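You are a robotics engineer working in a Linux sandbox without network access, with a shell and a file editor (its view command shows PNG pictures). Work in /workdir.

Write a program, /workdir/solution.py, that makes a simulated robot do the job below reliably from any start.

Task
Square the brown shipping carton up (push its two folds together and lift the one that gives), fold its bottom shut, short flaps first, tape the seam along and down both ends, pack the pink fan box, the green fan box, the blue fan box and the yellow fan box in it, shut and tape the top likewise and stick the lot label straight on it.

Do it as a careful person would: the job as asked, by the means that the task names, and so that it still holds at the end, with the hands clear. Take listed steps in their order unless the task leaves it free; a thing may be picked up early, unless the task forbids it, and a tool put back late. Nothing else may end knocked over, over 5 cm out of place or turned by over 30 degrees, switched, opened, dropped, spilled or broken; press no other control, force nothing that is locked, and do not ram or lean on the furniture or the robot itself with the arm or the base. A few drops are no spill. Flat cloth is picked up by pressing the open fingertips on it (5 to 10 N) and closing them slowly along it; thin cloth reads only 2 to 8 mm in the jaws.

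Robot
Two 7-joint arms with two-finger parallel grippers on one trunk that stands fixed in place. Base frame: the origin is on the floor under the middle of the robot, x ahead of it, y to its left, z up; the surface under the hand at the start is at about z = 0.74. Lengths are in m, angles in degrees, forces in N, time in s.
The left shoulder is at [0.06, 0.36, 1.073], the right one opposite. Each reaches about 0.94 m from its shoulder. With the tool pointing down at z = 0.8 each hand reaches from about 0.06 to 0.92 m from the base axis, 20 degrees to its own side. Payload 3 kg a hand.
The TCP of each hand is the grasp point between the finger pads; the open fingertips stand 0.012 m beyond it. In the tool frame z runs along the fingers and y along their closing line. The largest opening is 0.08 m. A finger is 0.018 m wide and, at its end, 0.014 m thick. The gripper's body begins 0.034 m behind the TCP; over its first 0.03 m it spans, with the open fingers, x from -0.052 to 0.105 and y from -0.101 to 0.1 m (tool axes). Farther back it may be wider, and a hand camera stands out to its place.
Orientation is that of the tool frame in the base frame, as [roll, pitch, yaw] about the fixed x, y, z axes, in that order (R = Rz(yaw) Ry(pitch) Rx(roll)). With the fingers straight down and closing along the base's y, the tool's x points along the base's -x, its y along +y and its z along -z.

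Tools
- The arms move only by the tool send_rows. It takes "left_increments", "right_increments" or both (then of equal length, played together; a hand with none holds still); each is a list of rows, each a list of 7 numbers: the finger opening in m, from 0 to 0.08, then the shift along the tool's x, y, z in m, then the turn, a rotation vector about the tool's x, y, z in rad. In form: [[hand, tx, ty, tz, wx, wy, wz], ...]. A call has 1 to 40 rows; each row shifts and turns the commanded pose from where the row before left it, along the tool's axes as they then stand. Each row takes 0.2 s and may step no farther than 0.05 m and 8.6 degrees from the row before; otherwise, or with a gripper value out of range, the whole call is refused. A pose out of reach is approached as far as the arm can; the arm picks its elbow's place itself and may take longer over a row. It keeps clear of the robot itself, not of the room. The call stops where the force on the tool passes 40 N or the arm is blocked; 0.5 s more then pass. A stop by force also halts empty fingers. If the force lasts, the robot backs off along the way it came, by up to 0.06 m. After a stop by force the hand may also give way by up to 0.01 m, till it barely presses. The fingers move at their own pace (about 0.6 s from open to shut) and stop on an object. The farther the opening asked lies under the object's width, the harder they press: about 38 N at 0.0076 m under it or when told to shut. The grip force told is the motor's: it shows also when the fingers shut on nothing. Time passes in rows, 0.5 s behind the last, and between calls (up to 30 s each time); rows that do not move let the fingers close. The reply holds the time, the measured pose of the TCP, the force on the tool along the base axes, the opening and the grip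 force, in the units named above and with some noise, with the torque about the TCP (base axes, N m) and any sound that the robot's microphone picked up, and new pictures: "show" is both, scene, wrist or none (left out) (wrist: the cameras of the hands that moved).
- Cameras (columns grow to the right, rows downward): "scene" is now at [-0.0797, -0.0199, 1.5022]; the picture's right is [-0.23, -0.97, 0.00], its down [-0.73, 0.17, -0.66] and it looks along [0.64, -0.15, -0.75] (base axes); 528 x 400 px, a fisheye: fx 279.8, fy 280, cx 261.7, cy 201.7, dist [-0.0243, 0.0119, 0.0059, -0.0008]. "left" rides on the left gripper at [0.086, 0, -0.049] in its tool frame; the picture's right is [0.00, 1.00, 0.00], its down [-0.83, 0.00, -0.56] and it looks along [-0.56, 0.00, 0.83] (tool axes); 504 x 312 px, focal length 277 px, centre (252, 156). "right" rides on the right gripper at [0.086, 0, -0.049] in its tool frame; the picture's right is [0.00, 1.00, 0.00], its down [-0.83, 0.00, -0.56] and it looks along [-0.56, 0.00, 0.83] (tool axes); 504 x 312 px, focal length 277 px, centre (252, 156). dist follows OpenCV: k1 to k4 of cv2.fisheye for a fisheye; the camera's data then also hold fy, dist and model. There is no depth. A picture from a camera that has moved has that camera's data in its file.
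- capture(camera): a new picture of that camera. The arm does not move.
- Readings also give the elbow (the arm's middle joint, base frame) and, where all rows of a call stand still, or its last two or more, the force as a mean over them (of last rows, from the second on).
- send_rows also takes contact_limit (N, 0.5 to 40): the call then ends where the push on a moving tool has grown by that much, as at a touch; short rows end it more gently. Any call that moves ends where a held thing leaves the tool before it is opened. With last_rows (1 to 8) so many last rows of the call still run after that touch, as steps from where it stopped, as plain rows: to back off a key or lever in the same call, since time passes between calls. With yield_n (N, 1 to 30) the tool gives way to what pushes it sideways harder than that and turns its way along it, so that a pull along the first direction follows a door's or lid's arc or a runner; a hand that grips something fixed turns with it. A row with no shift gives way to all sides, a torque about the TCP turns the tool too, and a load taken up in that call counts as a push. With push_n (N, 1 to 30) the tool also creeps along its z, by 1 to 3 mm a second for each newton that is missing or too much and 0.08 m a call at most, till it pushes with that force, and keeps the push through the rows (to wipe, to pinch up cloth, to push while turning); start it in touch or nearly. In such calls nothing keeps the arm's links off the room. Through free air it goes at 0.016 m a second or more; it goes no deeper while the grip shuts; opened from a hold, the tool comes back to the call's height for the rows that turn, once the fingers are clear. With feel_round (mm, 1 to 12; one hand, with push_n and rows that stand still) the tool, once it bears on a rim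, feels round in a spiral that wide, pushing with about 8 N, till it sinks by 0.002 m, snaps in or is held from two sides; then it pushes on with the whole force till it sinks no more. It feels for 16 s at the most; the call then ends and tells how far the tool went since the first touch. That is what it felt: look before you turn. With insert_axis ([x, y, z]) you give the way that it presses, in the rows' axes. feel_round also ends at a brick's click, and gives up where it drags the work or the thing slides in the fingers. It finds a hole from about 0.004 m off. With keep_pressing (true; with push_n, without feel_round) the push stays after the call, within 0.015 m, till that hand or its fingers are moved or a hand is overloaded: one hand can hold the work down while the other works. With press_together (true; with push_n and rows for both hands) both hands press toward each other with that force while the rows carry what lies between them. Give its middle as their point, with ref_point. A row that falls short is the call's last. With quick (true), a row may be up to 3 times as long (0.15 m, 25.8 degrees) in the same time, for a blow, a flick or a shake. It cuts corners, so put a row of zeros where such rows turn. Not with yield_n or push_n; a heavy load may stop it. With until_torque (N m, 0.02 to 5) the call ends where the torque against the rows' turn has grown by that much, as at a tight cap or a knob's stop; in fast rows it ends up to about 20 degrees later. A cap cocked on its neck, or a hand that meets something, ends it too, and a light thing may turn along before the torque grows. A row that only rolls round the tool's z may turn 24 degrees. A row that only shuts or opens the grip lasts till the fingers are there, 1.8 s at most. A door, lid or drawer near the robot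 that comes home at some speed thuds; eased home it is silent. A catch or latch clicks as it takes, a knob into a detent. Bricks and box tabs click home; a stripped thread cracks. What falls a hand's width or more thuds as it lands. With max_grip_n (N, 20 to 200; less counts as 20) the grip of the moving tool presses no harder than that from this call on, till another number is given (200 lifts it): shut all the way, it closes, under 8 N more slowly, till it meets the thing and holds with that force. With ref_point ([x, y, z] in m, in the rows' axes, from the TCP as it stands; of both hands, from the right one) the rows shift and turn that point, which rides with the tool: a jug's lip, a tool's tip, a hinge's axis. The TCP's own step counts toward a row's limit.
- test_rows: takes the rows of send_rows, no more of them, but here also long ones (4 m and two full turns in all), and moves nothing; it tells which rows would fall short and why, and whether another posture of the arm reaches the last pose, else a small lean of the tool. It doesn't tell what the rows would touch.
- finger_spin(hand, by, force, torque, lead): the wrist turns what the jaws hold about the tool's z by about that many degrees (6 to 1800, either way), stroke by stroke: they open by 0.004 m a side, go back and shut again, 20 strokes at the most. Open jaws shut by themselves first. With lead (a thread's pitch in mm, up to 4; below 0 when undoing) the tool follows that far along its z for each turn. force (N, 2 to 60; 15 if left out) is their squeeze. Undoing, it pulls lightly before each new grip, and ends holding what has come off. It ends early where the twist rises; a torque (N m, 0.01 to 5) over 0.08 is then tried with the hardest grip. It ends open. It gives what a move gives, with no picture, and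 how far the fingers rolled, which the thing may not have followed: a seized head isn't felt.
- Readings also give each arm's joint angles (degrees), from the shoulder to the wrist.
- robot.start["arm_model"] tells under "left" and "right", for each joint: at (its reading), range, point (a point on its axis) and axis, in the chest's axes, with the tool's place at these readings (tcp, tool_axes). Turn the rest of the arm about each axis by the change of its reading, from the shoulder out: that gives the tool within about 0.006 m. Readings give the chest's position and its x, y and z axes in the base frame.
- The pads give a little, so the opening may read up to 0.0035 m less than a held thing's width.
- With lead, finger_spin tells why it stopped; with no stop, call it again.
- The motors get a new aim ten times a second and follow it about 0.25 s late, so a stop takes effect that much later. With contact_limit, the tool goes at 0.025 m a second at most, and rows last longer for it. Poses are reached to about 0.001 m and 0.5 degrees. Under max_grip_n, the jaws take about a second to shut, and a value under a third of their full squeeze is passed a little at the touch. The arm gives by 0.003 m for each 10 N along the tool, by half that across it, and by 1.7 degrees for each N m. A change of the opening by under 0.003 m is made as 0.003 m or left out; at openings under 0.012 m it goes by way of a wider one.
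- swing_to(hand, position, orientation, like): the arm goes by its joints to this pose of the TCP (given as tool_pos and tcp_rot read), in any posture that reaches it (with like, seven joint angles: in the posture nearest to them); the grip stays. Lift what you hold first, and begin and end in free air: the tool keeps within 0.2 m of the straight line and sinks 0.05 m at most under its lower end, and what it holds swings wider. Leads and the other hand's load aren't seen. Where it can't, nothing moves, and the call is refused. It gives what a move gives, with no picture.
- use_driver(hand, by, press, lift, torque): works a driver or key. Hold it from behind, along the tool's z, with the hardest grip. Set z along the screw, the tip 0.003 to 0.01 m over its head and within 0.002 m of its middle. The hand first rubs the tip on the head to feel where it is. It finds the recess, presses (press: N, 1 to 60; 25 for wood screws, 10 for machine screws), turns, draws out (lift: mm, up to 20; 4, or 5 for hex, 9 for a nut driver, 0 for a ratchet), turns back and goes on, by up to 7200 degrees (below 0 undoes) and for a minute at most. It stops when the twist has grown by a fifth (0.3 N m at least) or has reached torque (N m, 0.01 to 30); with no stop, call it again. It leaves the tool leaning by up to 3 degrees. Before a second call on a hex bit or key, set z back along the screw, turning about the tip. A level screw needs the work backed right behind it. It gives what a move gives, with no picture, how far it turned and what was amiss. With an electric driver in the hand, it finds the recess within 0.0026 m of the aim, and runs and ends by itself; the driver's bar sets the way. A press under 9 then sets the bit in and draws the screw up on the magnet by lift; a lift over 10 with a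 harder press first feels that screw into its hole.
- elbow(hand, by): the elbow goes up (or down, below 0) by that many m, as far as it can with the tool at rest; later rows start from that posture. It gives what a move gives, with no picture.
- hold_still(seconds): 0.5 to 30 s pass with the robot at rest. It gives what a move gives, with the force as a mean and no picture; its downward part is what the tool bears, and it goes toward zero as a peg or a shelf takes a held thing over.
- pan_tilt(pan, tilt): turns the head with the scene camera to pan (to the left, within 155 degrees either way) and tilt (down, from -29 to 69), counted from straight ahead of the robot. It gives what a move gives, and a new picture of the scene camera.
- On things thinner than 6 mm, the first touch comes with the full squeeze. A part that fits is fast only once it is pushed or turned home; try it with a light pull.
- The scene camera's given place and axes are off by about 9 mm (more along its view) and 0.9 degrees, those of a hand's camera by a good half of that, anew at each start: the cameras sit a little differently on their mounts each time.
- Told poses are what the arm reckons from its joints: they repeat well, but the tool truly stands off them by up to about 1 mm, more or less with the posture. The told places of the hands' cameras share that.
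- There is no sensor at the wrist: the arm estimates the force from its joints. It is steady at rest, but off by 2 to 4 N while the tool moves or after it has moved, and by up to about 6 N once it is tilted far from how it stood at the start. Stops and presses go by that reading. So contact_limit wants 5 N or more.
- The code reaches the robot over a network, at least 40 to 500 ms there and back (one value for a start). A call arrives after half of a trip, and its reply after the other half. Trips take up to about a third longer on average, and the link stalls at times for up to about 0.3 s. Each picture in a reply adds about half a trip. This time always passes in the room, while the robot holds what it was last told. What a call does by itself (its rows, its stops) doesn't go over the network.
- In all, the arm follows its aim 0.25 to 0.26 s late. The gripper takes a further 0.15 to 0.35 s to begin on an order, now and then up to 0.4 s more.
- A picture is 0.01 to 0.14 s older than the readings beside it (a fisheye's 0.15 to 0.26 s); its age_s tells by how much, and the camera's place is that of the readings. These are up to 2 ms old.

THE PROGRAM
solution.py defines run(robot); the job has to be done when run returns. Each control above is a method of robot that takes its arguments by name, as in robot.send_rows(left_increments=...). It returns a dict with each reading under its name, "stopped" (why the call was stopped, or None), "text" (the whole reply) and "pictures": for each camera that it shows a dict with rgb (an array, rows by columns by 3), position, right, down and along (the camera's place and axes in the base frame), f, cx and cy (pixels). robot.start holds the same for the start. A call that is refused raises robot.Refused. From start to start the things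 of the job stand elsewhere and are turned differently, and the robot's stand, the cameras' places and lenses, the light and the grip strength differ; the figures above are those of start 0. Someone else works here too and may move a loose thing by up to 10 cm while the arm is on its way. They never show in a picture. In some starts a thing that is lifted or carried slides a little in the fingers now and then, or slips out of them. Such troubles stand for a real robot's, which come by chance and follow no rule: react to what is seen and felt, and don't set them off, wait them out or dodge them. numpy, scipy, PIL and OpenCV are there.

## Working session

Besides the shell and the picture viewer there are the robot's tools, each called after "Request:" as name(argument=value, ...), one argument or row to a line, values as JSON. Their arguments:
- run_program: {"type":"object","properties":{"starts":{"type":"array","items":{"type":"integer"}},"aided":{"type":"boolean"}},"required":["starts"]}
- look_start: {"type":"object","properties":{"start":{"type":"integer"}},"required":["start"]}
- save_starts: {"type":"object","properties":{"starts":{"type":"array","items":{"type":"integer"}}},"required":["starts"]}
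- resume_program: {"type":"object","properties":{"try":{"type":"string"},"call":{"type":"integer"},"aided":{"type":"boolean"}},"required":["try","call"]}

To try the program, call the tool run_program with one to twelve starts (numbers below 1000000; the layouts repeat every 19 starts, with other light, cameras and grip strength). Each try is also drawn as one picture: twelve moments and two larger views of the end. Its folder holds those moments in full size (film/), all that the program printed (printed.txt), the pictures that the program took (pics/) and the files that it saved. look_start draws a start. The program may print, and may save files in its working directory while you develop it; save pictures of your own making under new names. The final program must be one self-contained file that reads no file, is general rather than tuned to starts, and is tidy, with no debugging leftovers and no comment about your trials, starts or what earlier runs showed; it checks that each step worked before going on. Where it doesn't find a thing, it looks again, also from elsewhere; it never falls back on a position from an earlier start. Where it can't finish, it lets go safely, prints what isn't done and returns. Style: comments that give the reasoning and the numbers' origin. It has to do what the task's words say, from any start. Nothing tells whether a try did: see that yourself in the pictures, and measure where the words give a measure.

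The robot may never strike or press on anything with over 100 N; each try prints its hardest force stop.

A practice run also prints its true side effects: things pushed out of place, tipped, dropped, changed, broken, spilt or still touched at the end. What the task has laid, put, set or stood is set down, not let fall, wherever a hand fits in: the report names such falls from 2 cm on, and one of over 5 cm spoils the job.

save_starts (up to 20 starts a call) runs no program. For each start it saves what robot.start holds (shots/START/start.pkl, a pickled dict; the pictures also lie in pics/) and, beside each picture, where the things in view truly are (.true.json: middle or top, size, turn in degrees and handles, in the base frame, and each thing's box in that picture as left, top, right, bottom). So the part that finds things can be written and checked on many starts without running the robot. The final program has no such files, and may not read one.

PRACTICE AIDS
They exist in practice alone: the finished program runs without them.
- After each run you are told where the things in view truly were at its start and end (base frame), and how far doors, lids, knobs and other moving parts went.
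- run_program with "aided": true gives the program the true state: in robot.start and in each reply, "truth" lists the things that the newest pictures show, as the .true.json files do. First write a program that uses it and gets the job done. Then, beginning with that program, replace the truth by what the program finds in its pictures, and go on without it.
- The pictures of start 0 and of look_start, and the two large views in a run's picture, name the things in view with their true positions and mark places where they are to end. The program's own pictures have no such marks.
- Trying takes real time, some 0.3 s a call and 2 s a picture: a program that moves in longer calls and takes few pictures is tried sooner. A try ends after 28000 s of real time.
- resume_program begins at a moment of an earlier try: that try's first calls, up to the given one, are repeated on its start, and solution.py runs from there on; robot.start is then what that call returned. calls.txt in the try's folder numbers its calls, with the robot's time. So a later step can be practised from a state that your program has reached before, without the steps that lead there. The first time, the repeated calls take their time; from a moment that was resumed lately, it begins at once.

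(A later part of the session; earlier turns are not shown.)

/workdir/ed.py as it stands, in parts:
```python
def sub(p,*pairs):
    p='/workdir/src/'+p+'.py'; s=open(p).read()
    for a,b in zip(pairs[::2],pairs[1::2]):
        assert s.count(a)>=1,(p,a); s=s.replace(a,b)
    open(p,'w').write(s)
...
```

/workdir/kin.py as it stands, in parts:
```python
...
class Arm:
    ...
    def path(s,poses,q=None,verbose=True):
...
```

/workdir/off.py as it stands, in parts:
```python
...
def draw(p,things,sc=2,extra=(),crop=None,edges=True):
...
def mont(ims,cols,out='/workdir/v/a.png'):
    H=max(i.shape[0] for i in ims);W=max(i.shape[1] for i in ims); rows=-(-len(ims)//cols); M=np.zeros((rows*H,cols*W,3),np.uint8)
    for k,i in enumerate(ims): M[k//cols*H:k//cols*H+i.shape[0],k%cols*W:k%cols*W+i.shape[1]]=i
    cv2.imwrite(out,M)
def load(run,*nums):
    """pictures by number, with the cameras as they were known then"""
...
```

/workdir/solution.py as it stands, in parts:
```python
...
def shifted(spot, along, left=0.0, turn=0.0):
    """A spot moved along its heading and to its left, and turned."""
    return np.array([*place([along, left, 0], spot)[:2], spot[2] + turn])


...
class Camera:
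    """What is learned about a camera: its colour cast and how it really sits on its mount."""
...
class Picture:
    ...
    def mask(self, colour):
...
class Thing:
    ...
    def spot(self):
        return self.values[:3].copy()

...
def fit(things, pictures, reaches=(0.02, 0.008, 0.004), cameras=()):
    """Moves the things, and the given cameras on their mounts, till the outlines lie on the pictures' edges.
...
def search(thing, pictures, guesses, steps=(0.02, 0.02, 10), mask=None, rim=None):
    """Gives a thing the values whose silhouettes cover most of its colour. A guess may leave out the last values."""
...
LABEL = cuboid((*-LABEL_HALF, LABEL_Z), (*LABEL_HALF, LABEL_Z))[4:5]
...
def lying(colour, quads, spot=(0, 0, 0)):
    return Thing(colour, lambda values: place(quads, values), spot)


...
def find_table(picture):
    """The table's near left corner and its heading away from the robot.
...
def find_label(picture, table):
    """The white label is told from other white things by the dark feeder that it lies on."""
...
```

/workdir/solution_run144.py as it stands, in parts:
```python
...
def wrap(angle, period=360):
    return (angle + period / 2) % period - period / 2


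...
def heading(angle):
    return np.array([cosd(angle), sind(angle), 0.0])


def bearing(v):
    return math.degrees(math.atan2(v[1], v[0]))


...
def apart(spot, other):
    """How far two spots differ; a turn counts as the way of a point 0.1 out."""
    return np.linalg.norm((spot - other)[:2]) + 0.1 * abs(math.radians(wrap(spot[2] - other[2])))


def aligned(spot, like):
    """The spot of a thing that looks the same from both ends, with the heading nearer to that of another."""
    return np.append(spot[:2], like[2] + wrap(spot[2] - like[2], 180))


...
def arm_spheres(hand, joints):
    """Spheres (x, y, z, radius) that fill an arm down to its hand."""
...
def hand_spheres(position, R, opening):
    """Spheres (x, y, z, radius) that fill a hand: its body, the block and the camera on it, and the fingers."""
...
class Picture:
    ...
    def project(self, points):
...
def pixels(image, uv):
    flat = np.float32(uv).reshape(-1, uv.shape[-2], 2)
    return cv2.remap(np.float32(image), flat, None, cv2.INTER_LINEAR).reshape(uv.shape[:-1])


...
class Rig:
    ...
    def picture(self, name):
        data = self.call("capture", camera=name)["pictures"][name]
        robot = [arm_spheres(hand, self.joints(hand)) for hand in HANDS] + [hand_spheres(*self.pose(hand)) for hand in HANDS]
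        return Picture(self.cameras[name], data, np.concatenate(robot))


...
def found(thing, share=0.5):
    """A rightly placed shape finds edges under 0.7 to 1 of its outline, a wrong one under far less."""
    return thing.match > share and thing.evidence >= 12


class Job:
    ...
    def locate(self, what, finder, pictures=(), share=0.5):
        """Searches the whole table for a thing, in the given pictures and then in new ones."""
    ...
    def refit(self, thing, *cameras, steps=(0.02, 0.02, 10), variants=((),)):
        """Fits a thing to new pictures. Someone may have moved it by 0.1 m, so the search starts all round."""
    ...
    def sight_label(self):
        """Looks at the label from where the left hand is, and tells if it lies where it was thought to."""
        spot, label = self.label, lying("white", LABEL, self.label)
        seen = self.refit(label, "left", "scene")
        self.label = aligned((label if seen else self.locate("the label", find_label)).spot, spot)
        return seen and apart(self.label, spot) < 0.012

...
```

View /workdir/v/a.png

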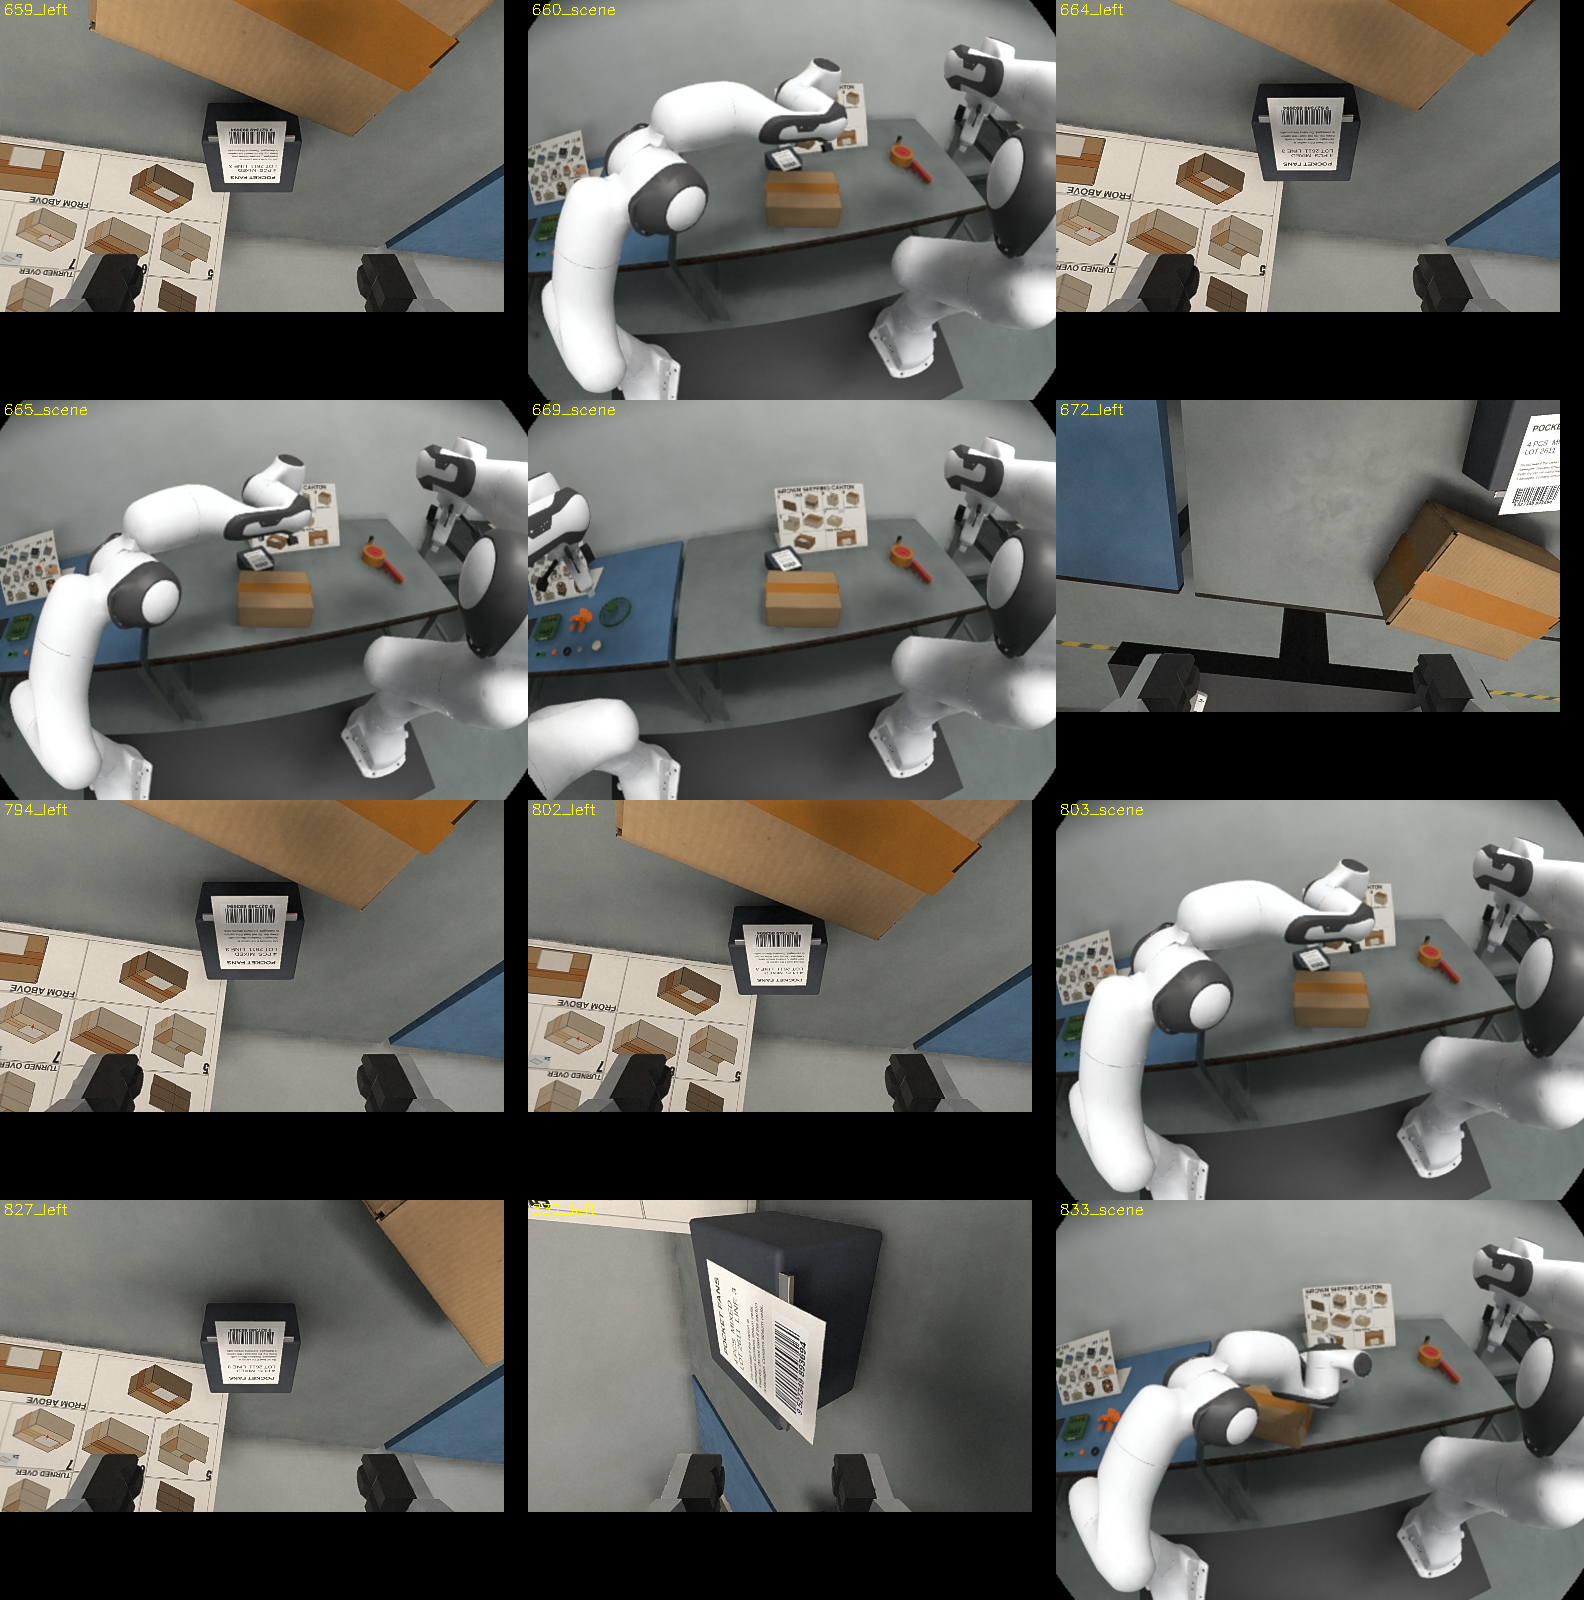

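```bash
cd /workdir; sed -n '/^class Camera/,/^def pixels/p' solution.py; sed -n '/^def search/,/^def find_table/p' solution.py | head -190; cat runs/144_start1007/pics/660_scene.json; grep -n "^LABEL\|^FEEDER" solution.py
```

```text
class Camera:
    """What is learned about a camera: its colour cast and how it really sits on its mount."""

    def __init__(self, name):
        self.cast = None
        self.error = np.zeros(6)  # shift (m) and rotation vector (rad), in the camera's own axes
        self.spread = np.repeat([0.009, 0.016] if name == "scene" else [0.005, 0.009], 3)


class Picture:
    def __init__(self, camera, data, spheres=()):
        self.camera, self.data = camera, data
        self.told_axes = Rotation.from_matrix(np.column_stack([data["right"], data["down"], data["along"]]))
        rgb = cv2.GaussianBlur(data["rgb"].astype(np.float32), (0, 0), 0.7)
        self.clear = np.ones(rgb.shape[:2], np.uint8)
        self.hide(spheres)
        # Colours, light and dark are judged against the table within the arms' reach.
        ahead = grid((0, 0, 0), np.arange(0.5, 0.76, 0.01), np.arange(-0.6, 0.26, 0.01), TABLE)
        if camera.cast is None:  # the least brown quarter of it is bare, and tells which other pixels are grey
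            tints = rgb / (rgb.mean(-1, keepdims=True) + 1e-3)
            seen = np.dstack([self.sample(tints[..., i], ahead) for i in range(3)])[self.sample(self.clear, ahead) > 0.99]
            bare = seen[np.argsort(seen[:, 0] - seen[:, 2])[:len(seen) // 4]]
            camera.cast = np.median(tints[is_grey(rgb / np.median(bare, 0))], 0)
        self.bright, self.chroma = brightness_and_chroma(rgb / camera.cast)
        levels = self.sample(self.bright, ahead)[self.sample(is_grey(rgb / camera.cast) * self.clear, ahead) > 0.99]
        self.grey_level = float(np.median(levels if len(levels) > 100 else self.bright))

    def pose(self):
        error = self.camera.error
        return (self.data["position"] + self.told_axes.apply(error[:3]),
                (self.told_axes * Rotation.from_rotvec(error[3:])).as_matrix())

    def project(self, points):
        position, R = self.pose()
        x, y, z = np.moveaxis((points - position) @ R, -1, 0)
        d = self.data
        if d.get("model") == "fisheye":
            radius = np.maximum(np.hypot(x, y), 1e-9)
            angle = np.arctan2(radius, z)
            scale = angle * np.polyval([*d["dist"][::-1], 1], angle ** 2) / radius
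        else:
            scale = 1 / np.maximum(z, 0.005)
        return np.stack([d["cx"] + d["f"] * x * scale, d["cy"] + d.get("fy", d["f"]) * y * scale], -1)

    def hide(self, spheres):
        """Marks what the robot's spheres cover, with a seam of a quarter of their radius."""
        position, R = self.pose()
        circle = np.array([heading(a) for a in range(0, 360, 30)])
        for *centre, radius in spheres:
            sight = centre - position
            if np.linalg.norm(sight) > 2 * radius and unit(sight) @ R[:, 2] > 0.3:
                rim = centre + (1.25 * radius + 0.003) * circle @ frame(unit(sight), Z + 0.3 * X).T
                cv2.fillConvexPoly(self.clear, np.int32(self.project(rim)), 0)

    def mask(self, colour):
        if colour in COLOURS:
            hue, tolerance, saturation = COLOURS[colour]
            turned = self.chroma * np.exp(-1j * math.radians(hue))
            return (abs(np.angle(turned, deg=True)) < tolerance) & (turned.real > saturation * self.bright + 2)
        low, high = {"dark": (0, 0.55), "table": (0.6, 1.4), "white": (1.5, 99)}[colour]
        level = self.bright / self.grey_level
        return (level > low) & (level < high) & (abs(self.chroma) < 0.2 * self.bright + 12 * (colour == "dark"))

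    def signal(self, colour):
        """How much of a colour a pixel holds. It is linear in the pixel, so a blurred edge lies at half height."""
        if colour == "white":
            return self.bright
        hue, tolerance, _ = COLOURS[colour]
        turned = self.chroma * np.exp(-1j * math.radians(hue))
        off_hue = np.maximum(abs(turned.imag) - sind(tolerance) * turned.real, 0)
        return np.maximum(turned.real - 4 * off_hue, 0)

    def silhouette(self, quads):
        rims = quads[:, :, None] + (np.roll(quads, -1, 1) - quads)[:, :, None] * np.arange(3)[:, None] / 3
        image = np.zeros(self.clear.shape, np.uint8)
        for rim in np.int32(np.round(self.project(rims.reshape(len(quads), -1, 3)) * 8)):
            cv2.fillPoly(image, [rim], 1, shift=3)
        return image

    def inside(self, rim):
        """The pixels inside a closed line of points."""
        return cv2.fillPoly(np.zeros_like(self.clear), [np.int32(self.project(rim))], 1)

    def sample(self, image, points):
        return pixels(image, self.project(points))


def pixels(image, uv):
def search(thing, pictures, guesses, steps=(0.02, 0.02, 10), mask=None, rim=None):
    """Gives a thing the values whose silhouettes cover most of its colour. A guess may leave out the last values."""
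    def gain_of(picture):
        coloured, elsewhere = picture.mask(thing.colour) if mask is None else mask, -0.6
        counted = picture.clear if rim is None else picture.clear * picture.inside(rim)
        if thing.colour in BOX_COLOURS:  # print and glare cover much of a fan box, but its outline is convex
            coloured, elsewhere = hulls(coloured * counted), -0.6 * ~picture.mask("white")
        return np.float32(np.where(coloured, 1, elsewhere) * counted)

    def score(values):
        quads = thing.shape(values)
        return sum(cv2.sumElems(cv2.copyTo(gain, picture.silhouette(quads)))[0] for picture, gain in zip(pictures, gains))

    gains = [gain_of(picture) for picture in pictures]
    guesses = [np.concatenate([guess, thing.values[len(guess):]]) for guess in guesses]
    thing.values[:] = climb(score, guesses, steps, thing.values[2] if thing.colour in BOX_COLOURS else 0)


# ---------------------------------------------------------------- moving the robot

class Pose(NamedTuple):
    """A hand's place, orientation and opening; an opening of None stays as it is."""
    position: np.ndarray
    R: np.ndarray
    opening: float = None

    def moved(self, shift):
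        return self._replace(position=self.position + shift)

    def raised(self, z):
        return self.moved(Z * (z - self.position[2]))

    def opened(self, opening):
        return self._replace(opening=opening)

    def carrying(self, points):
        """Points of the pose's own frame in the base frame."""
        return points @ self.R.T + self.position


def tip_at(point, R, opening, x=0.0, y=0.0):
    """The pose that puts a point (x, y) of the plane of the fingertips at `point`."""
    return Pose(point - R @ [x, y, 0.012], R, opening)


def turned_about(pose, pivot, R):
    return Pose(pivot + R @ (pose.position - pivot), R @ pose.R, pose.opening)


def increment(start, goal):
    """The row that leads from one pose to another."""
    spin = Rotation.from_matrix(start.R.T @ goal.R).as_rotvec()
    opening = start.opening if goal.opening is None else goal.opening
    return [float(value) for value in (opening, *((goal.position - start.position) @ start.R), *spin)]


def between(start, goal, share):
    opening, *row = increment(start, goal)
    shift, spin = np.reshape(row, (2, 3)) * share
    return Pose(start.position + start.R @ shift, start.R @ cv2.Rodrigues(spin)[0], opening)


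# Among the things a hand sinks by no more than this a row: with the stop's delay, a blow then stays under 85 N.
SINK = 0.011


class Touched(Trouble):
    """The arm, or a hand with a contact limit, has met something."""


class Dropped(Trouble):
    """What a hand held has left it."""


class FellShort(Trouble):
    """An arm has come to the end of its reach or of a joint."""


class Refused(Trouble):
    """The robot has not taken a call."""


def trouble_of(stop):
    kinds = {"as much as was asked": Touched, "blocked": Touched, "left the tool": Dropped, "out of reach": FellShort}
    return next((kinds[words] for words in kinds if words in stop), Trouble)(f"a move ended early ({stop})")


class Rig:
    """The robot's calls, in terms of poses in the base frame."""

    def __init__(self, robot):
        self.robot, self.readings = robot, dict(robot.start)
        self.aim = {hand: self.pose(hand) for hand in HANDS}
        self.cameras = {name: Camera(name) for name in ("scene", *HANDS)}

    def call(self, control, **arguments):
        try:
            reply = getattr(self.robot, control)(**arguments)
        except self.robot.Refused as refusal:
            raise Refused(f"the robot refused a call ({refusal})") from None
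        self.readings.update(reply, heard=reply.get("heard") or "")
        return reply

    def pose(self, hand):
        R = Rotation.from_euler("xyz", self.readings[hand + "_tcp_rot"], degrees=True).as_matrix()
        return Pose(np.array(self.readings[hand + "_tool_pos"]), R, min(0.08, max(0.0, self.opening(hand))))

    def opening(self, hand):
        return self.readings[hand + "_opening"]

    def joints(self, hand):
        return np.array(self.readings[hand + "_joint angles"])

    def force(self, hand):
        return np.array(self.readings[hand + "_contact_force"])

    def wait(self, seconds):
        self.call("hold_still", seconds=seconds)

    def move(self, left=None, right=None, step=0.04, turn=7.5, loose=False, **options):
        """Straight moves through poses, both hands' in step, by at most `step` m and `turn` degrees a row.

        Any stop is trouble, except with `loose` that something has left the jaws.
        """
        paths = {hand: [path] if isinstance(path, Pose) else list(path)
                 for hand, path in zip(HANDS, (left, right)) if path is not None}
        poses = {hand: [self.aim[hand]] for hand in paths}
        for i in range(max(map(len, paths.values()))):
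            legs = {hand: (poses[hand][-1], path[min(i, len(path) - 1)]) for hand, path in paths.items()}
            sizes = [np.linalg.norm(np.reshape(increment(*leg)[1:], (2, 3)), axis=1) for leg in legs.values()]
            sinking = [start.position[2] - goal.position[2] for start, goal in legs.values() if goal.position[2] < 1.05]
            count = max(1, math.ceil(max(*np.max(sizes, 0) / [step, math.radians(turn)], max(sinking, default=0) / SINK) - 1e-6))
            for hand, leg in legs.items():
                poses[hand] += [between(*leg, (k + 1) / count) for k in range(count)]
        while len(poses[hand]) > 1:
            rows = {hand + "_increments": [increment(*pair) for pair in zip(way, way[1:41])] for hand, way in poses.items()}
            reply = self.call("send_rows", **rows, **options)
            stop = reply["stopped"] or next((key for key in reply if "out of reach" in key), None)
            row = re.search(r"row (\d+)", stop or "")
            poses = {hand: way[min(int(row[1]) if row else 40, len(way) - 1):] for hand, way in poses.items()}
            for hand, way in poses.items():
                self.aim[hand] = self.pose(hand).opened(way[0].opening) if stop else way[0]
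            if stop and loose and "left the tool" in stop:
                return self.move(**poses, step=step, turn=turn, loose=loose, **options)
            if stop:
                raise trouble_of(stop)

    def grip(self, hand, opening, force=200):
        """Opens or shuts the fingers, with at most this force, and gives the opening they come to."""
        self.move(**{hand: [self.aim[hand].opened(opening)] * 6}, max_grip_n=force, loose=True)
        return self.opening(hand)

    def swing(self, hand, pose, like):
        """Goes through free air to a pose, in the posture most like some joint angles, and tells if it got there.

        Where the way to that posture is barred the robot takes any other one, so the elbow's place is checked.
        """
        def go(position, R, joints):
            if abs(joints[1]) < 8:  # over an upright upper arm, a turned third joint would later lean the elbow sideways
                joints = np.array([joints[0] + joints[2], joints[1] * cosd(joints[2]), 0, *joints[3:]])
            angles = Rotation.from_matrix(R).as_euler("xyz", degrees=True)
            try:
                reply = self.call("swing_to", hand=hand, position=position.tolist(), orientation=angles.tolist(), like=joints.tolist())
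            except Refused:
                return False
            self.aim[hand] = self.pose(hand).opened(self.aim[hand].opening)
            if reply["stopped"]:
                raise trouble_of(reply["stopped"])
            return np.linalg.norm(reply[hand + "_elbow"] - arm_points(hand, joints)[0]) < 0.12

        like = min((joints for joints, _ in postures(hand, pose.position, pose.R)), key=partial(unlike, like), default=like)
        if go(pose.position, pose.R, like):
            return True
        # A wide change of the wrist strays too far from the straight line, so it is made in stages: with a stop half way,
        # fingers down, or with the sixth joint at 23 degrees, where the TCP lies on the axis that the wrist then turns about.
        ends, half_way = np.array([self.pose(hand).position, pose.position]), (like + self.joints(hand)) / 2
        middle = np.append(ends.mean(0)[:2], ends[:, 2].max() + 0.03)
        stops = [(middle, down(yaw), joints) for yaw in range(0, 360, 15) for joints, _ in postures(hand, middle, down(yaw))[:1]]
        if any(go(*stop) and go(pose.position, pose.R, like) for stop in sorted(stops, key=lambda stop: unlike(stop[2], half_way))[:3]):
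            return True
        for wrist in (self.joints(hand), (like + self.joints(hand)) / 2, like):
            joints = np.append(self.joints(hand)[:4], (wrist[4], 23, wrist[6]))
            *_, tcp, frames = arm_points(hand, joints)
            if tcp[2] > max(ends[:, 2].min() - 0.03, 1.06):
                go(tcp, frames[6], joints)
        return go(pose.position, pose.R, like)

    def lift_elbow(self, hand):
        """Rows let the elbow drift sideways, where the other arm needs the room; this sets it upright again."""
        with contextlib.suppress(Refused):
{"position": [-0.0785, -0.018, 1.5033], "right": [-0.2064, -0.9785, 0.0], "down": [-0.7278, 0.1535, -0.6684], "along": [0.654, -0.138, -0.7438], "f": 279.8, "cx": 261.7, "cy": 201.7, "fy": 280.0, "dist": [-0.0243, 0.0119, 0.0059, -0.0008], "model": "fisheye", "age_s": 0.186}652:LABEL_HALF, LABEL_Z = np.array([0.057, 0.038]), 0.815
662:LABEL = cuboid((*-LABEL_HALF, LABEL_Z), (*LABEL_HALF, LABEL_Z))[4:5]
663:FEEDER = cuboid((-0.028, -0.06, TABLE), (0.085, 0.06, LABEL_Z))
1235:LABEL_ACROSS = (-0.043, 0.043)  # the middles of the top flaps; the leaflet shows the label on the far one
```

```bash
cd /workdir; cat > lab.py <<'E'
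from off import *
def raw(d,n,cams):
    j=json.load(open(f'{d}/pics/{n}.json')); j={k:(np.array(v) if isinstance(v,list) else v) for k,v in j.items()}
    j['rgb']=cv2.imread(f'{d}/pics/{n}.png')[:,:,::-1].copy(); p=Picture(cams[n.split('_')[1]],j); p.tag=n; return p
if __name__=='__main__':
    d='runs/144_start1007'; cams={n:Camera(n) for n in('scene','left','right')}
    import os
    for f in sorted(glob.glob(d+'/pics/0[01]*.png'))[3:8]: raw(d,os.path.basename(f)[:-4],cams)
    sc=raw(d,'669_scene',cams); table=find_table(sc); L=find_label(sc,table); print('locate',L.spot,L.match)
    ims=[]
    for n in '659_left 664_left 678_left 683_left 794_left 802_left'.split():
        p=raw(d,n,cams)
        t=lying('white',LABEL,L.spot); sh=(0,-.04,.04,-.08,.08)
        search(t,[p],[shifted(t.spot,a,b) for a in sh for b in sh]); s=t.spot.copy(); fit([t],[p])
        u=lying('white',LABEL,L.spot); fit([u],[p])
        print(n,'search',s,'fit',t.spot,round(t.match,2),'| only fit',u.spot,round(u.match,2), p.grey_level)
        im=draw(p,[t,u],1); im[p.mask('white')]=im[p.mask('white')]*np.array([1,.7,.7]); ims.append(im)
    mont(ims,3)
E
python3 lab.py; grep -n "sight_label\|self.label\b" solution.py; sed -n '/^def fit/,/^def search/p' solution.py | head -90
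```

```text
locate [ 1.0348 -0.1138  0.    ] 0.0
659_left search [  0.9148  -0.2038 -17.5   ] fit [  0.9166  -0.2016 -33.236 ] 0.37 | only fit [ 1.0348 -0.1138  0.    ] 0.0 118.50035095214844
664_left search [  0.9148  -0.2038 -20.    ] fit [  0.9173  -0.1999 -34.265 ] 0.37 | only fit [ 1.0348 -0.1138  0.    ] 0.0 113.60619354248047
678_left search [  0.9148  -0.2038 -17.5   ] fit [  0.9175  -0.2015 -33.3965] 0.36 | only fit [ 1.0348 -0.1138  0.    ] 0.0 108.22644805908203
683_left search [  0.9148  -0.2038 -20.    ] fit [  0.917   -0.1997 -34.2348] 0.35 | only fit [ 1.0348 -0.1138  0.    ] 0.0 113.21279907226562
794_left search [  0.9148  -0.2038 -12.5   ] fit [  0.9146  -0.1984 -14.1361] 0.2 | only fit [ 1.0348 -0.1138  0.    ] 0.0 114.21947479248047
802_left search [  0.9148  -0.2038 -20.    ] fit [  0.9174  -0.2019 -33.2494] 0.35 | only fit [ 1.0348 -0.1138  0.    ] 0.0 112.31062316894531
1741:        self.table = self.carton = self.gun = self.label = self.leaflet = self.work = None  # spots
1888:        self.carton, self.gun, self.label, self.leaflet = carton.spot, gun.spot, label.spot, leaflet.spot
1929:        return feeder_blocks(self.label) + leaflet_blocks(self.leaflet) + gun
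2042:        self.work = plan_work(self.table, self.label, blocks)
2569:    def sight_label(self):
2571:        spot, label = self.label, lying("white", LABEL, self.label)
2573:        self.label = aligned((label if seen else self.locate("the label", find_label)).spot, spot)
2574:        return seen and apart(self.label, spot) < 0.012
2581:            self.fly(left=within_reach("left", gaze(np.append(self.label[:2], LABEL_Z), self.label[2], 0.34, 15)))
2582:            if not self.sight_label():
2584:            self.label_across, goal, tilt = plan_labelling(self.carton, self.label, self.table, self.fixed_blocks(), go)
2588:            before = peeling(self.label, -0.035, 0.04)
2590:            if self.sight_label():
2594:        rig.move(left=[peeling(self.label, pulled, 0.04) for pulled in (-0.035, 0)], step=0.005, contact_limit=16)
2596:        rig.move(left=[within_reach("left", peeling(self.label, pulled)) for pulled in (0.02, 0.06, 0.115)], step=0.004)
2598:        rig.move(left=within_reach("left", rig.aim["left"].moved(Z * 0.06 - heading(self.label[2]) * 0.03)), step=0.01)
2607:        left_behind = lying("white", LABEL, self.label)
def fit(things, pictures, reaches=(0.02, 0.008, 0.004), cameras=()):
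    """Moves the things, and the given cameras on their mounts, till the outlines lie on the pictures' edges.

    Afterwards a thing's `match` is the share of its outline in view that lies on an edge.
    """
    parts = [thing.values for thing in things] + [camera.error for camera in cameras]
    spread = np.concatenate([owner.spread for owner in (*things, *cameras)])
    expected = np.concatenate([thing.values for thing in things] + [np.zeros(6) for _ in cameras])

    def misses(thing, views):
        corners, result = thing.quads().reshape(-1, 3), [np.zeros(0)]
        for picture, (_, edges) in zip(pictures, views):
            if edges:
                first, second, share, normal, edge = edges
                uv = picture.project(corners[first] * (1 - share) + corners[second] * share)
                result.append(((uv - edge) * normal).sum(1))
        return np.concatenate(result)

    def residuals(scaled, scale):
        values = expected + scaled * spread
        for part, new in zip(parts, np.split(values, np.cumsum([len(part) for part in parts])[:-1])):
            part[:] = new
        miss = np.concatenate([misses(thing, views) for thing, views in zip(things, outlines)])
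        return np.concatenate([np.sign(miss) * np.sqrt(np.log1p((miss / scale) ** 2)) * scale, scaled])

    for reach in reaches:
        outlines = [[outline(thing, picture, reach) for picture in pictures] for thing in things]
        scale = max(0.7, 150 * reach)  # pixels beyond which an edge is taken for a stray one
        start = (np.concatenate(parts) - expected) / spread
        residuals(least_squares(residuals, start, args=(scale,), max_nfev=12, ftol=1e-4).x, scale)
    for thing, views in zip(things, outlines):
        # An edge counts within 1.7 pixels, or within 0.0015 m from close up.
        sharpness = max(picture.data["f"] / np.linalg.norm(thing.quads().mean((0, 1)) - picture.data["position"]) for picture in pictures)
        thing.evidence = int((abs(misses(thing, views)) < max(1.7, 0.0015 * sharpness)).sum())
        thing.match = thing.evidence / max(1, sum(seen for seen, _ in views))


def climb(score, guesses, steps, turn=0):
    """From the best of some guesses to better values, one at a time and by ever smaller steps.

    The first two values step along axes turned by an angle: a long thing has to slide along itself.
    """
    best = max(guesses, key=score)
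    moves = np.array([step * move for step, move in zip(steps, np.eye(len(best))) if step])
    moves[:, :2] = moves[:, :2] @ rot(Z, turn)[:2, :2].T
    for size in (1, 0.5, 0.25):
        for _ in range(12):
            better = max([best, *(best + moves * size), *(best - moves * size)], key=score)
            if better is best:
                break
            best = better
    return best


def hulls(mask):
    """The patches of a mask, each filled out to its convex hull."""
    image = np.uint8(mask)
    for contour in cv2.findContours(image, cv2.RETR_EXTERNAL, cv2.CHAIN_APPROX_SIMPLE)[0]:
        cv2.fillConvexPoly(image, cv2.convexHull(contour), 1)
    return image


def search(thing, pictures, guesses, steps=(0.02, 0.02, 10), mask=None, rim=None):
```

```bash
cd /workdir; cat > lab2.py <<'E'
from lab import *
import os
d='runs/144_start1007'; cams={n:Camera(n) for n in('scene','left','right')}
for f in sorted(glob.glob(d+'/pics/0[01]*.png'))[3:8]: raw(d,os.path.basename(f)[:-4],cams)
p=raw(d,'659_left',cams); j=p.data
ray=j['along']+j['down']*(155-156)/277; P=j['position']+ray*(0.815-j['position'][2])/ray[2]
L=lying('white',LABEL,np.array([P[0],P[1],bearing(j['along'])])); fit([L],[p]); print(L.spot,L.match)
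ims=[]
for n,m in (('659_left','660_scene'),('664_left','665_scene'),('678_left','679_scene'),('802_left','803_scene'),('827_left','828_scene'),('832_left','833_scene')):
    p=raw(d,n,cams); q=raw(d,m,cams)
    t=lying('white',LABEL,L.spot); sh=(0,-.04,.04,-.08,.08)
    search(t,[p],[shifted(t.spot,a,b) for a in sh for b in sh]); s=t.spot.copy(); s_=lying('white',LABEL,s); fit([t],[p])
    u=lying('white',LABEL,L.spot); fit([u],[p])
    print(n,'search',s,'fit',t.spot,round(t.match,2),'| only fit',u.spot,round(u.match,2), round(p.grey_level))
    im=draw(p,[s_,t],1); im[p.mask('white')]=im[p.mask('white')]*np.array([1,.7,.7]); ims.append(im)
mont(ims,3)
E
python3 lab2.py
```

```text
[ 0.7633 -0.1628 14.7167] 0.68
659_left search [ 0.792  -0.1526 17.2167] fit [ 0.7965 -0.154  14.7735] 0.54 | only fit [ 0.7633 -0.1628 14.7152] 0.68 119
664_left search [  0.916   -0.1998 -15.2833] fit [  0.9137  -0.197  -11.1541] 0.26 | only fit [ 0.7641 -0.1632 14.7634] 0.66 114
678_left search [ 0.792  -0.1526 17.2167] fit [ 0.7968 -0.1539 14.7586] 0.56 | only fit [ 0.764  -0.1625 14.7161] 0.68 108
802_left search [ 0.7833 -0.1578 14.7167] fit [ 0.7639 -0.1628 14.6705] 0.7 | only fit [ 0.7639 -0.1628 14.6738] 0.7 112
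827_left search [ 0.7633 -0.1628 14.7167] fit [ 0.7631 -0.1631 14.6708] 1.0 | only fit [ 0.7631 -0.1631 14.6708] 1.0 98
832_left search [ 0.7583 -0.1628 12.2167] fit [ 0.7601 -0.1604 14.5939] 1.0 | only fit [ 0.7601 -0.1604 14.5922] 1.0 97
```

View /workdir/v/a.png

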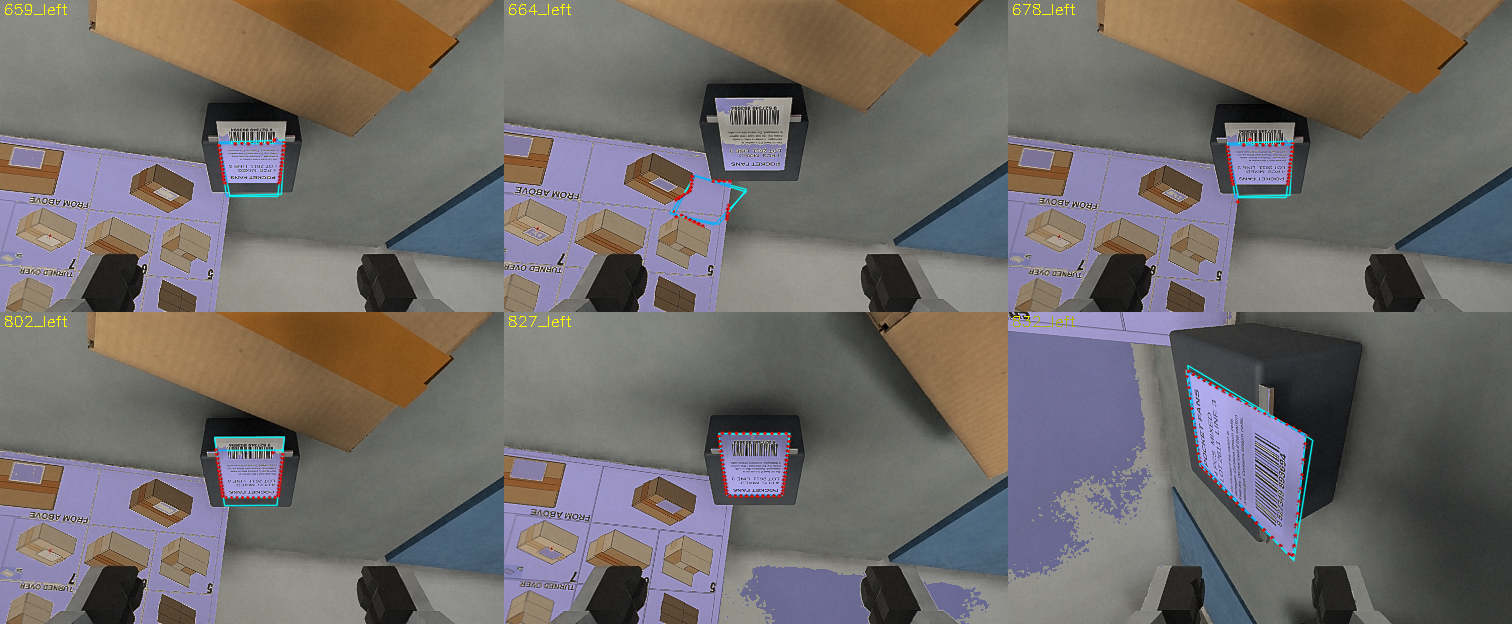

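```bash
cd /workdir; sed -n '/^def outline/,/^def fit/p' solution.py; grep -n '"white"\|grey_level' solution.py; sed -n '/^def is_grey/,/^class Camera/p' solution.py; ls src; cat mk.sh
```

```text
def outline(thing, picture, reach):
    """Looks for the thing's edge across its modelled outline, up to `reach` (m) to either side.

    Gives the number of outline points in view, and for those where an edge was found: their place in the model
    (corner, next corner, share of the way), the outward direction and the edge's pixel.
    """
    corners = thing.quads()
    first = np.arange(corners.size // 3)
    second = np.roll(first.reshape(-1, 4), -1, 1).ravel()
    silhouette, corners = picture.silhouette(corners), corners.reshape(-1, 3)
    _, once = np.unique(np.round(corners[first] + corners[second], 5), axis=0, return_index=True)
    counts = np.ceil(np.linalg.norm(corners[first] - corners[second], axis=1)[once] / 0.008).astype(int)
    first, second = np.repeat(first[once], counts), np.repeat(second[once], counts)
    share = np.concatenate([(np.arange(n) + 0.5) / n for n in counts if n])[:, None]
    points = corners[first] * (1 - share) + corners[second] * share
    uv = picture.project(points)
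    along = picture.project(points + 0.01 * (corners[second] - corners[first])) - uv
    normal = along[:, ::-1] * [1, -1] / (np.linalg.norm(along, axis=1, keepdims=True) + 1e-9)
    sides = pixels(silhouette, uv[:, None] + normal[:, None] * [[-1.8], [1.8]])
    normal *= np.sign(sides[:, :1] - sides[:, 1:])
    in_view = pixels(picture.clear, uv[:, None] + normal[:, None] * [[-4], [4]]).min(1) > 0.99
    keep = np.flatnonzero((abs(sides[:, 0] - sides[:, 1]) > 0.9) & in_view)
    if not len(keep):
        return 0, None
    span = max(2.0, reach * picture.data["f"] / np.linalg.norm(points[keep].mean(0) - picture.data["position"]))
    steps = np.arange(-math.ceil(span) - 3, math.ceil(span) + 3.1, 0.5)
    line = uv[keep, None] + normal[keep, None] * steps[:, None]
    profile = pixels(picture.signal(thing.colour), line)
    inside, outside = profile[:, :-12], profile[:, 12:]
    is_edge = ((pixels(picture.mask(thing.colour), line)[:, 2:-10] > 0.5) & (pixels(picture.clear, line)[:, 12:] > 0.99)
               & (outside < (0.75 if thing.colour == "white" else 0.4) * inside))
    strength = (profile[:, 4:-8] - profile[:, 8:-4]) * is_edge * (1 - 0.5 * (steps[6:-6] / steps[-1]) ** 2)
    best = strength.argmax(1)
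    found = (strength.max(1) > 3) & (best > 0) & (best < strength.shape[1] - 1)
    # The edge is the centroid of the fall within 2.5 pixels of its steepest place.
    window = best[:, None] + np.arange(1, 12)
    fall = np.maximum(-np.diff(np.take_along_axis(profile, window, 1)), 0) ** 2 + 1e-9
    offset = ((steps[window[:, :-1]] + 0.25) * fall).sum(1) / fall.sum(1)
    seen, keep = len(keep), keep[found]
    edge = uv[keep] + normal[keep] * offset[found, None]
    return seen, (first[keep], second[keep], share[keep], normal[keep], edge)


def fit(things, pictures, reaches=(0.02, 0.008, 0.004), cameras=()):
256:        self.grey_level = float(np.median(levels if len(levels) > 100 else self.bright))
290:        low, high = {"dark": (0, 0.55), "table": (0.6, 1.4), "white": (1.5, 99)}[colour]
291:        level = self.bright / self.grey_level
296:        if colour == "white":
371:               & (outside < (0.75 if thing.colour == "white" else 0.4) * inside))
452:            coloured, elsewhere = hulls(coloured * counted), -0.6 * ~picture.mask("white")
736:    top, dark = picture.mask("table") * picture.clear, (picture.bright < 0.5 * picture.grey_level) * picture.clear
793:        shade = picture.silhouette(carton.quads()) * (picture.bright < 0.4 * picture.grey_level)
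854:    labels = [lying("white", LABEL) for _ in range(4)]
864:    leaflet = lying("white", LEAFLET)
865:    board = cv2.morphologyEx(np.uint8(picture.mask("white")), cv2.MORPH_CLOSE, np.ones((11, 11), np.uint8))
2571:        spot, label = self.label, lying("white", LABEL, self.label)
2607:        left_behind = lying("white", LABEL, self.label)
2638:        label = lying("white", LABEL + Z * (LEVELS[UPRIGHT][2] - LABEL_Z), self.place_for_label())
def is_grey(rgb):
    bright, chroma = brightness_and_chroma(rgb)
    return (abs(chroma) < 0.2 * bright) & (bright > 40) & (bright < 230)


class Camera:
a_base.py
b_vision.py
c_rig.py
d_things.py
e_poses.py
f_plan.py
g_job.py
#!/bin/bash
cd /workdir; cat src/[a-z]_*.py > S.py
python /workdir/lint.py
```

```bash
cd /workdir; cat ed.py; sed -n '/    def survey/,/^    def [a-z_]*(/p' solution.py | head -30; for r in 139 140 141 142 143; do echo $r $(ls -d runs/${r}_* 2>/dev/null | wc -l) $(ls runs/${r}_*/p*.pkl 2>/dev/null | wc -l); done; ls runs/143_start185 | head -8; python3 - <<'E'
import pickle,glob
f=sorted(glob.glob('/workdir/runs/143_start184/p*.pkl'))
for g in f[-10:]:
    k=pickle.load(open(g,'rb')); print(g.split('/')[-1], {a:(b if isinstance(b,(str,int,float)) else '.') for a,b in k.items()})
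t=k['truth']; t=t['things'] if isinstance(t,dict) else t
print([x for x in t if 'label' in x['name']])
E
nproc
```

```text
def sub(p,*pairs):
    p='/workdir/src/'+p+'.py'; s=open(p).read()
    for a,b in zip(pairs[::2],pairs[1::2]):
        assert s.count(a)>=1,(p,a); s=s.replace(a,b)
    open(p,'w').write(s)
def cut(p,a,b,new):
    p='/workdir/src/'+p+'.py'; s=open(p).read(); i=s.index(a); j=s.index(b,i) if b else len(s)
    open(p,'w').write(s[:i]+new+s[j:])
    def survey(self):
        """Finds everything, and learns how the cameras sit on their mounts from seeing it all from many sides."""
        self.rig.call("pan_tilt", pan=-12, tilt=48)
        pictures = list(self.outlooks())
        for share in (0.15, 0.5):  # till the head camera's error is known, shapes fit badly and may be 0.05 off
            self.table = find_table(pictures[0])
            carton = self.locate("the flat carton", find_flat_carton, pictures, share)
            gun, label = self.locate("the tape gun", find_gun, pictures), self.locate("the label", find_label, pictures)
            boxes = [self.locate_box(colour, pictures) for colour in BOX_COLOURS]
            if crease_side(carton.spot, pictures[:1]) < 0:
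                carton.values[2] += 180
            fit([carton, gun, label, *boxes], pictures, (0.03, 0.02, 0.008, 0.004), list(self.rig.cameras.values()))
        if not all(found(thing, 0.65) for thing in (carton, gun, label)):
            raise Trouble("the pictures of the table do not agree")
        self.table = find_table(pictures[0])
        leaflet = find_leaflet(pictures[0], self.table)
        fit([leaflet], pictures[:1])
        self.carton, self.gun, self.label, self.leaflet = carton.spot, gun.spot, label.spot, leaflet.spot
        self.carton[2] = 85 + wrap(self.carton[2] - 85)
        self.boxes, self.gun_home = {box.colour: box.spot for box in boxes}, self.gun

    def carton_shape(self):
139 1 0
140 12 1737
141 12 2209
142 6 1193
143 12 2224
calls.txt
film
film.png
g.pkl
log.txt
p000_scene.pkl
p001_left.pkl
p002_left.pkl
p150_right.pkl {'name': 'right', 'data': '.', 'joints': '.', 'opening': '.', 'pose': '.', 'truth': '.', 'clock': 1561.2, 'cams': '.'}
p151_left.pkl {'name': 'left', 'data': '.', 'joints': '.', 'opening': '.', 'pose': '.', 'truth': '.', 'clock': 1572.4, 'cams': '.'}
p152_scene.pkl {'name': 'scene', 'data': '.', 'joints': '.', 'opening': '.', 'pose': '.', 'truth': '.', 'clock': 1572.4, 'cams': '.'}
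p153_left.pkl {'name': 'left', 'data': '.', 'joints': '.', 'opening': '.', 'pose': '.', 'truth': '.', 'clock': 1586.6, 'cams': '.'}
p154_scene.pkl {'name': 'scene', 'data': '.', 'joints': '.', 'opening': '.', 'pose': '.', 'truth': '.', 'clock': 1586.6, 'cams': '.'}
p155_scene.pkl {'name': 'scene', 'data': '.', 'joints': '.', 'opening': '.', 'pose': '.', 'truth': '.', 'clock': 1609.4, 'cams': '.'}
p156_scene.pkl {'name': 'scene', 'data': '.', 'joints': '.', 'opening': '.', 'pose': '.', 'truth': '.', 'clock': 1620.6, 'cams': '.'}
p157_scene.pkl {'name': 'scene', 'data': '.', 'joints': '.', 'opening': '.', 'pose': '.', 'truth': '.', 'clock': 1672.3, 'cams': '.'}
p158_left.pkl {'name': 'left', 'data': '.', 'joints': '.', 'opening': '.', 'pose': '.', 'truth': '.', 'clock': 1672.3, 'cams': '.'}
p159_right.pkl {'name': 'right', 'data': '.', 'joints': '.', 'opening': '.', 'pose': '.', 'truth': '.', 'clock': 1672.3, 'cams': '.'}
[{'name': 'lot label', 'centre': [0.532, -0.209, 0.845], 'size': [0.076, 0.114, 0.0], 'yaw': 174.0, 'tilt': 0, 'foot_top_z': [0.845, 0.845]}, {'name': 'label feeder', 'centre': [0.708, 0.094, 0.777], 'size': [0.12, 0.118, 0.075], 'yaw': -79.0, 'tilt': 0, 'foot_top_z': [0.74, 0.815]}]
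2
```

```bash
cd /workdir; cp solution_run144.py S144.py; python3 - <<'E'
from ed import *
sub('b_vision','''{"dark": (0, 0.55), "table": (0.6, 1.4), "white": (1.5, 99)}''','''{"dark": (0, 0.55), "table": (0.6, 1.4), "pale": (1.0, 99), "white": (1.5, 99)}''',
'''    is_edge = ((pixels(picture.mask(thing.colour), line)[:, 2:-10] > 0.5) & (pixels(picture.clear, line)[:, 12:] > 0.99)
               & (outside < (0.75 if thing.colour == "white" else 0.4) * inside))
''','''    colour, fall_to = ("pale", 0.75) if thing.colour == "white" else (thing.colour, 0.4)  # in a shadow, white is only pale
    is_edge = ((pixels(picture.mask(colour), line)[:, 2:-10] > 0.5) & (pixels(picture.clear, line)[:, 12:] > 0.99)
               & (outside < fall_to * inside))
''')
sub('g_job','''        spot, label = self.label, lying("white", LABEL, self.label)
        seen = self.refit(label, "left", "scene")
        self.label = aligned((label if seen else self.locate("the label", find_label)).spot, spot)
        return seen and apart(self.label, spot) < 0.012
''','''        spot, sought, unmoved = self.label, lying("white", LABEL, self.label), lying("white", LABEL, self.label)
        self.refit(sought, "left", "scene")
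        fit([unmoved], self.pictures)  # a search for white slides off a shaded label, whose edges still show
        label = max(sought, unmoved, key=lambda thing: thing.match)
        self.label = aligned((label if found(label) else self.locate("the label", find_label)).spot, spot)
        return found(label) and apart(self.label, spot) < 0.012
''')
E
./mk.sh
cat > labreg.py <<'E'
import sys,pickle,glob,importlib,numpy as np,cv2
M=importlib.import_module(sys.argv[1]); rng=np.random.default_rng(1)
def pic(k,shade=None):
    c=M.Camera(k['name']); c.cast,c.error=k['cams'][k['name']]
    sp=np.concatenate([M.arm_spheres(h,k['joints'][h]) for h in M.HANDS]+[M.hand_spheres(*k['pose'][h]) for h in M.HANDS])
    p=M.Picture(c,k['data'],sp)
    if shade is not None:
        P,a=shade; uv=p.project(P[None])[0]; r=0.07*k['data']['f']/np.linalg.norm(P-k['data']['position'])
        H,W=p.clear.shape; y,x=np.mgrid[:H,:W]; g=1-a*np.exp(-((x-uv[0])**2+(y-uv[1])**2)/2/r/r)
        p=M.Picture(c,{**k['data'],'rgb':np.uint8(k['data']['rgb']*g[...,None])},sp)
    return p
class R: pass
res={}
for d in sorted(glob.glob('runs/14[0-3]_*')):
    ks=[pickle.load(open(f,'rb')) for f in sorted(glob.glob(d+'/p*.pkl'))[-18:]]
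    for a,b in zip(ks,ks[1:]):
        if (a['name'],b['name'])!=('left','scene') or a['clock']!=b['clock'] or not a['truth']: continue
        t=a['truth']; t={x['name']:x for x in (t['things'] if isinstance(t,dict) else t)}
        if 'lot label' not in t or abs(t['lot label']['centre'][2]-0.815)>0.004: continue
        if np.linalg.norm(a['data']['position']-np.array(t['lot label']['centre']))>0.38: continue
        T=np.array([*t['lot label']['centre'][:2],M.wrap(t['lot label']['yaw']+90,180)])
        for case,sh,mv in (('plain',0,0.004),('shade .3',.3,0.004),('shade .4',.4,0.004),('moved',0,0.07),('moved 2cm',0,0.025),('moved+shade',.3,0.07)):
            ang=rng.uniform(0,360); P=np.append(T[:2],0.815)-0.04*M.heading(T[2])
            ps={k['name']:pic(k,(P,sh) if sh else None) for k in (a,b)}
            j=M.Job.__new__(M.Job); j.rig=R(); j.rig.picture=ps.get; j.table=None; j.label=T+mv*M.heading(ang)
            def lost(*_): raise KeyError
            j.locate=lost
            try: j.sight_label(); e=np.linalg.norm(j.label[:2]-T[:2])
            except KeyError: e=np.nan
            res.setdefault(case,[]).append(e)
for c,e in res.items():
    e=np.array(e); print(sys.argv[1],f'{c:12} n {len(e)} lost {np.isnan(e).sum()} wrong(>8mm) {(e>0.008).sum()} median {np.nanmedian(e)*1e3:.1f} p90 {np.nanpercentile(e,90)*1e3:.1f}')
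E
(time python3 labreg.py S144 > /tmp/o1 2>&1) 2>&1 | grep real & python3 labreg.py S > /tmp/o2 2>&1; wait; cat /tmp/o1 /tmp/o2
```

```text
real	0m25.982s
S144 plain        n 72 lost 0 wrong(>8mm) 0 median 1.2 p90 2.2
S144 shade .3     n 72 lost 19 wrong(>8mm) 3 median 1.4 p90 2.8
S144 shade .4     n 72 lost 44 wrong(>8mm) 0 median 1.6 p90 2.7
S144 moved        n 72 lost 0 wrong(>8mm) 0 median 1.2 p90 2.2
S144 moved 2cm    n 72 lost 0 wrong(>8mm) 0 median 1.2 p90 2.2
S144 moved+shade  n 72 lost 19 wrong(>8mm) 3 median 1.3 p90 2.6
S plain        n 72 lost 0 wrong(>8mm) 0 median 1.2 p90 2.2
S shade .3     n 72 lost 0 wrong(>8mm) 0 median 1.2 p90 2.2
S shade .4     n 72 lost 0 wrong(>8mm) 0 median 1.3 p90 2.2
S moved        n 72 lost 0 wrong(>8mm) 0 median 1.2 p90 2.2
S moved 2cm    n 72 lost 0 wrong(>8mm) 0 median 1.2 p90 2.2
S moved+shade  n 72 lost 12 wrong(>8mm) 10 median 1.4 p90 33.9
```

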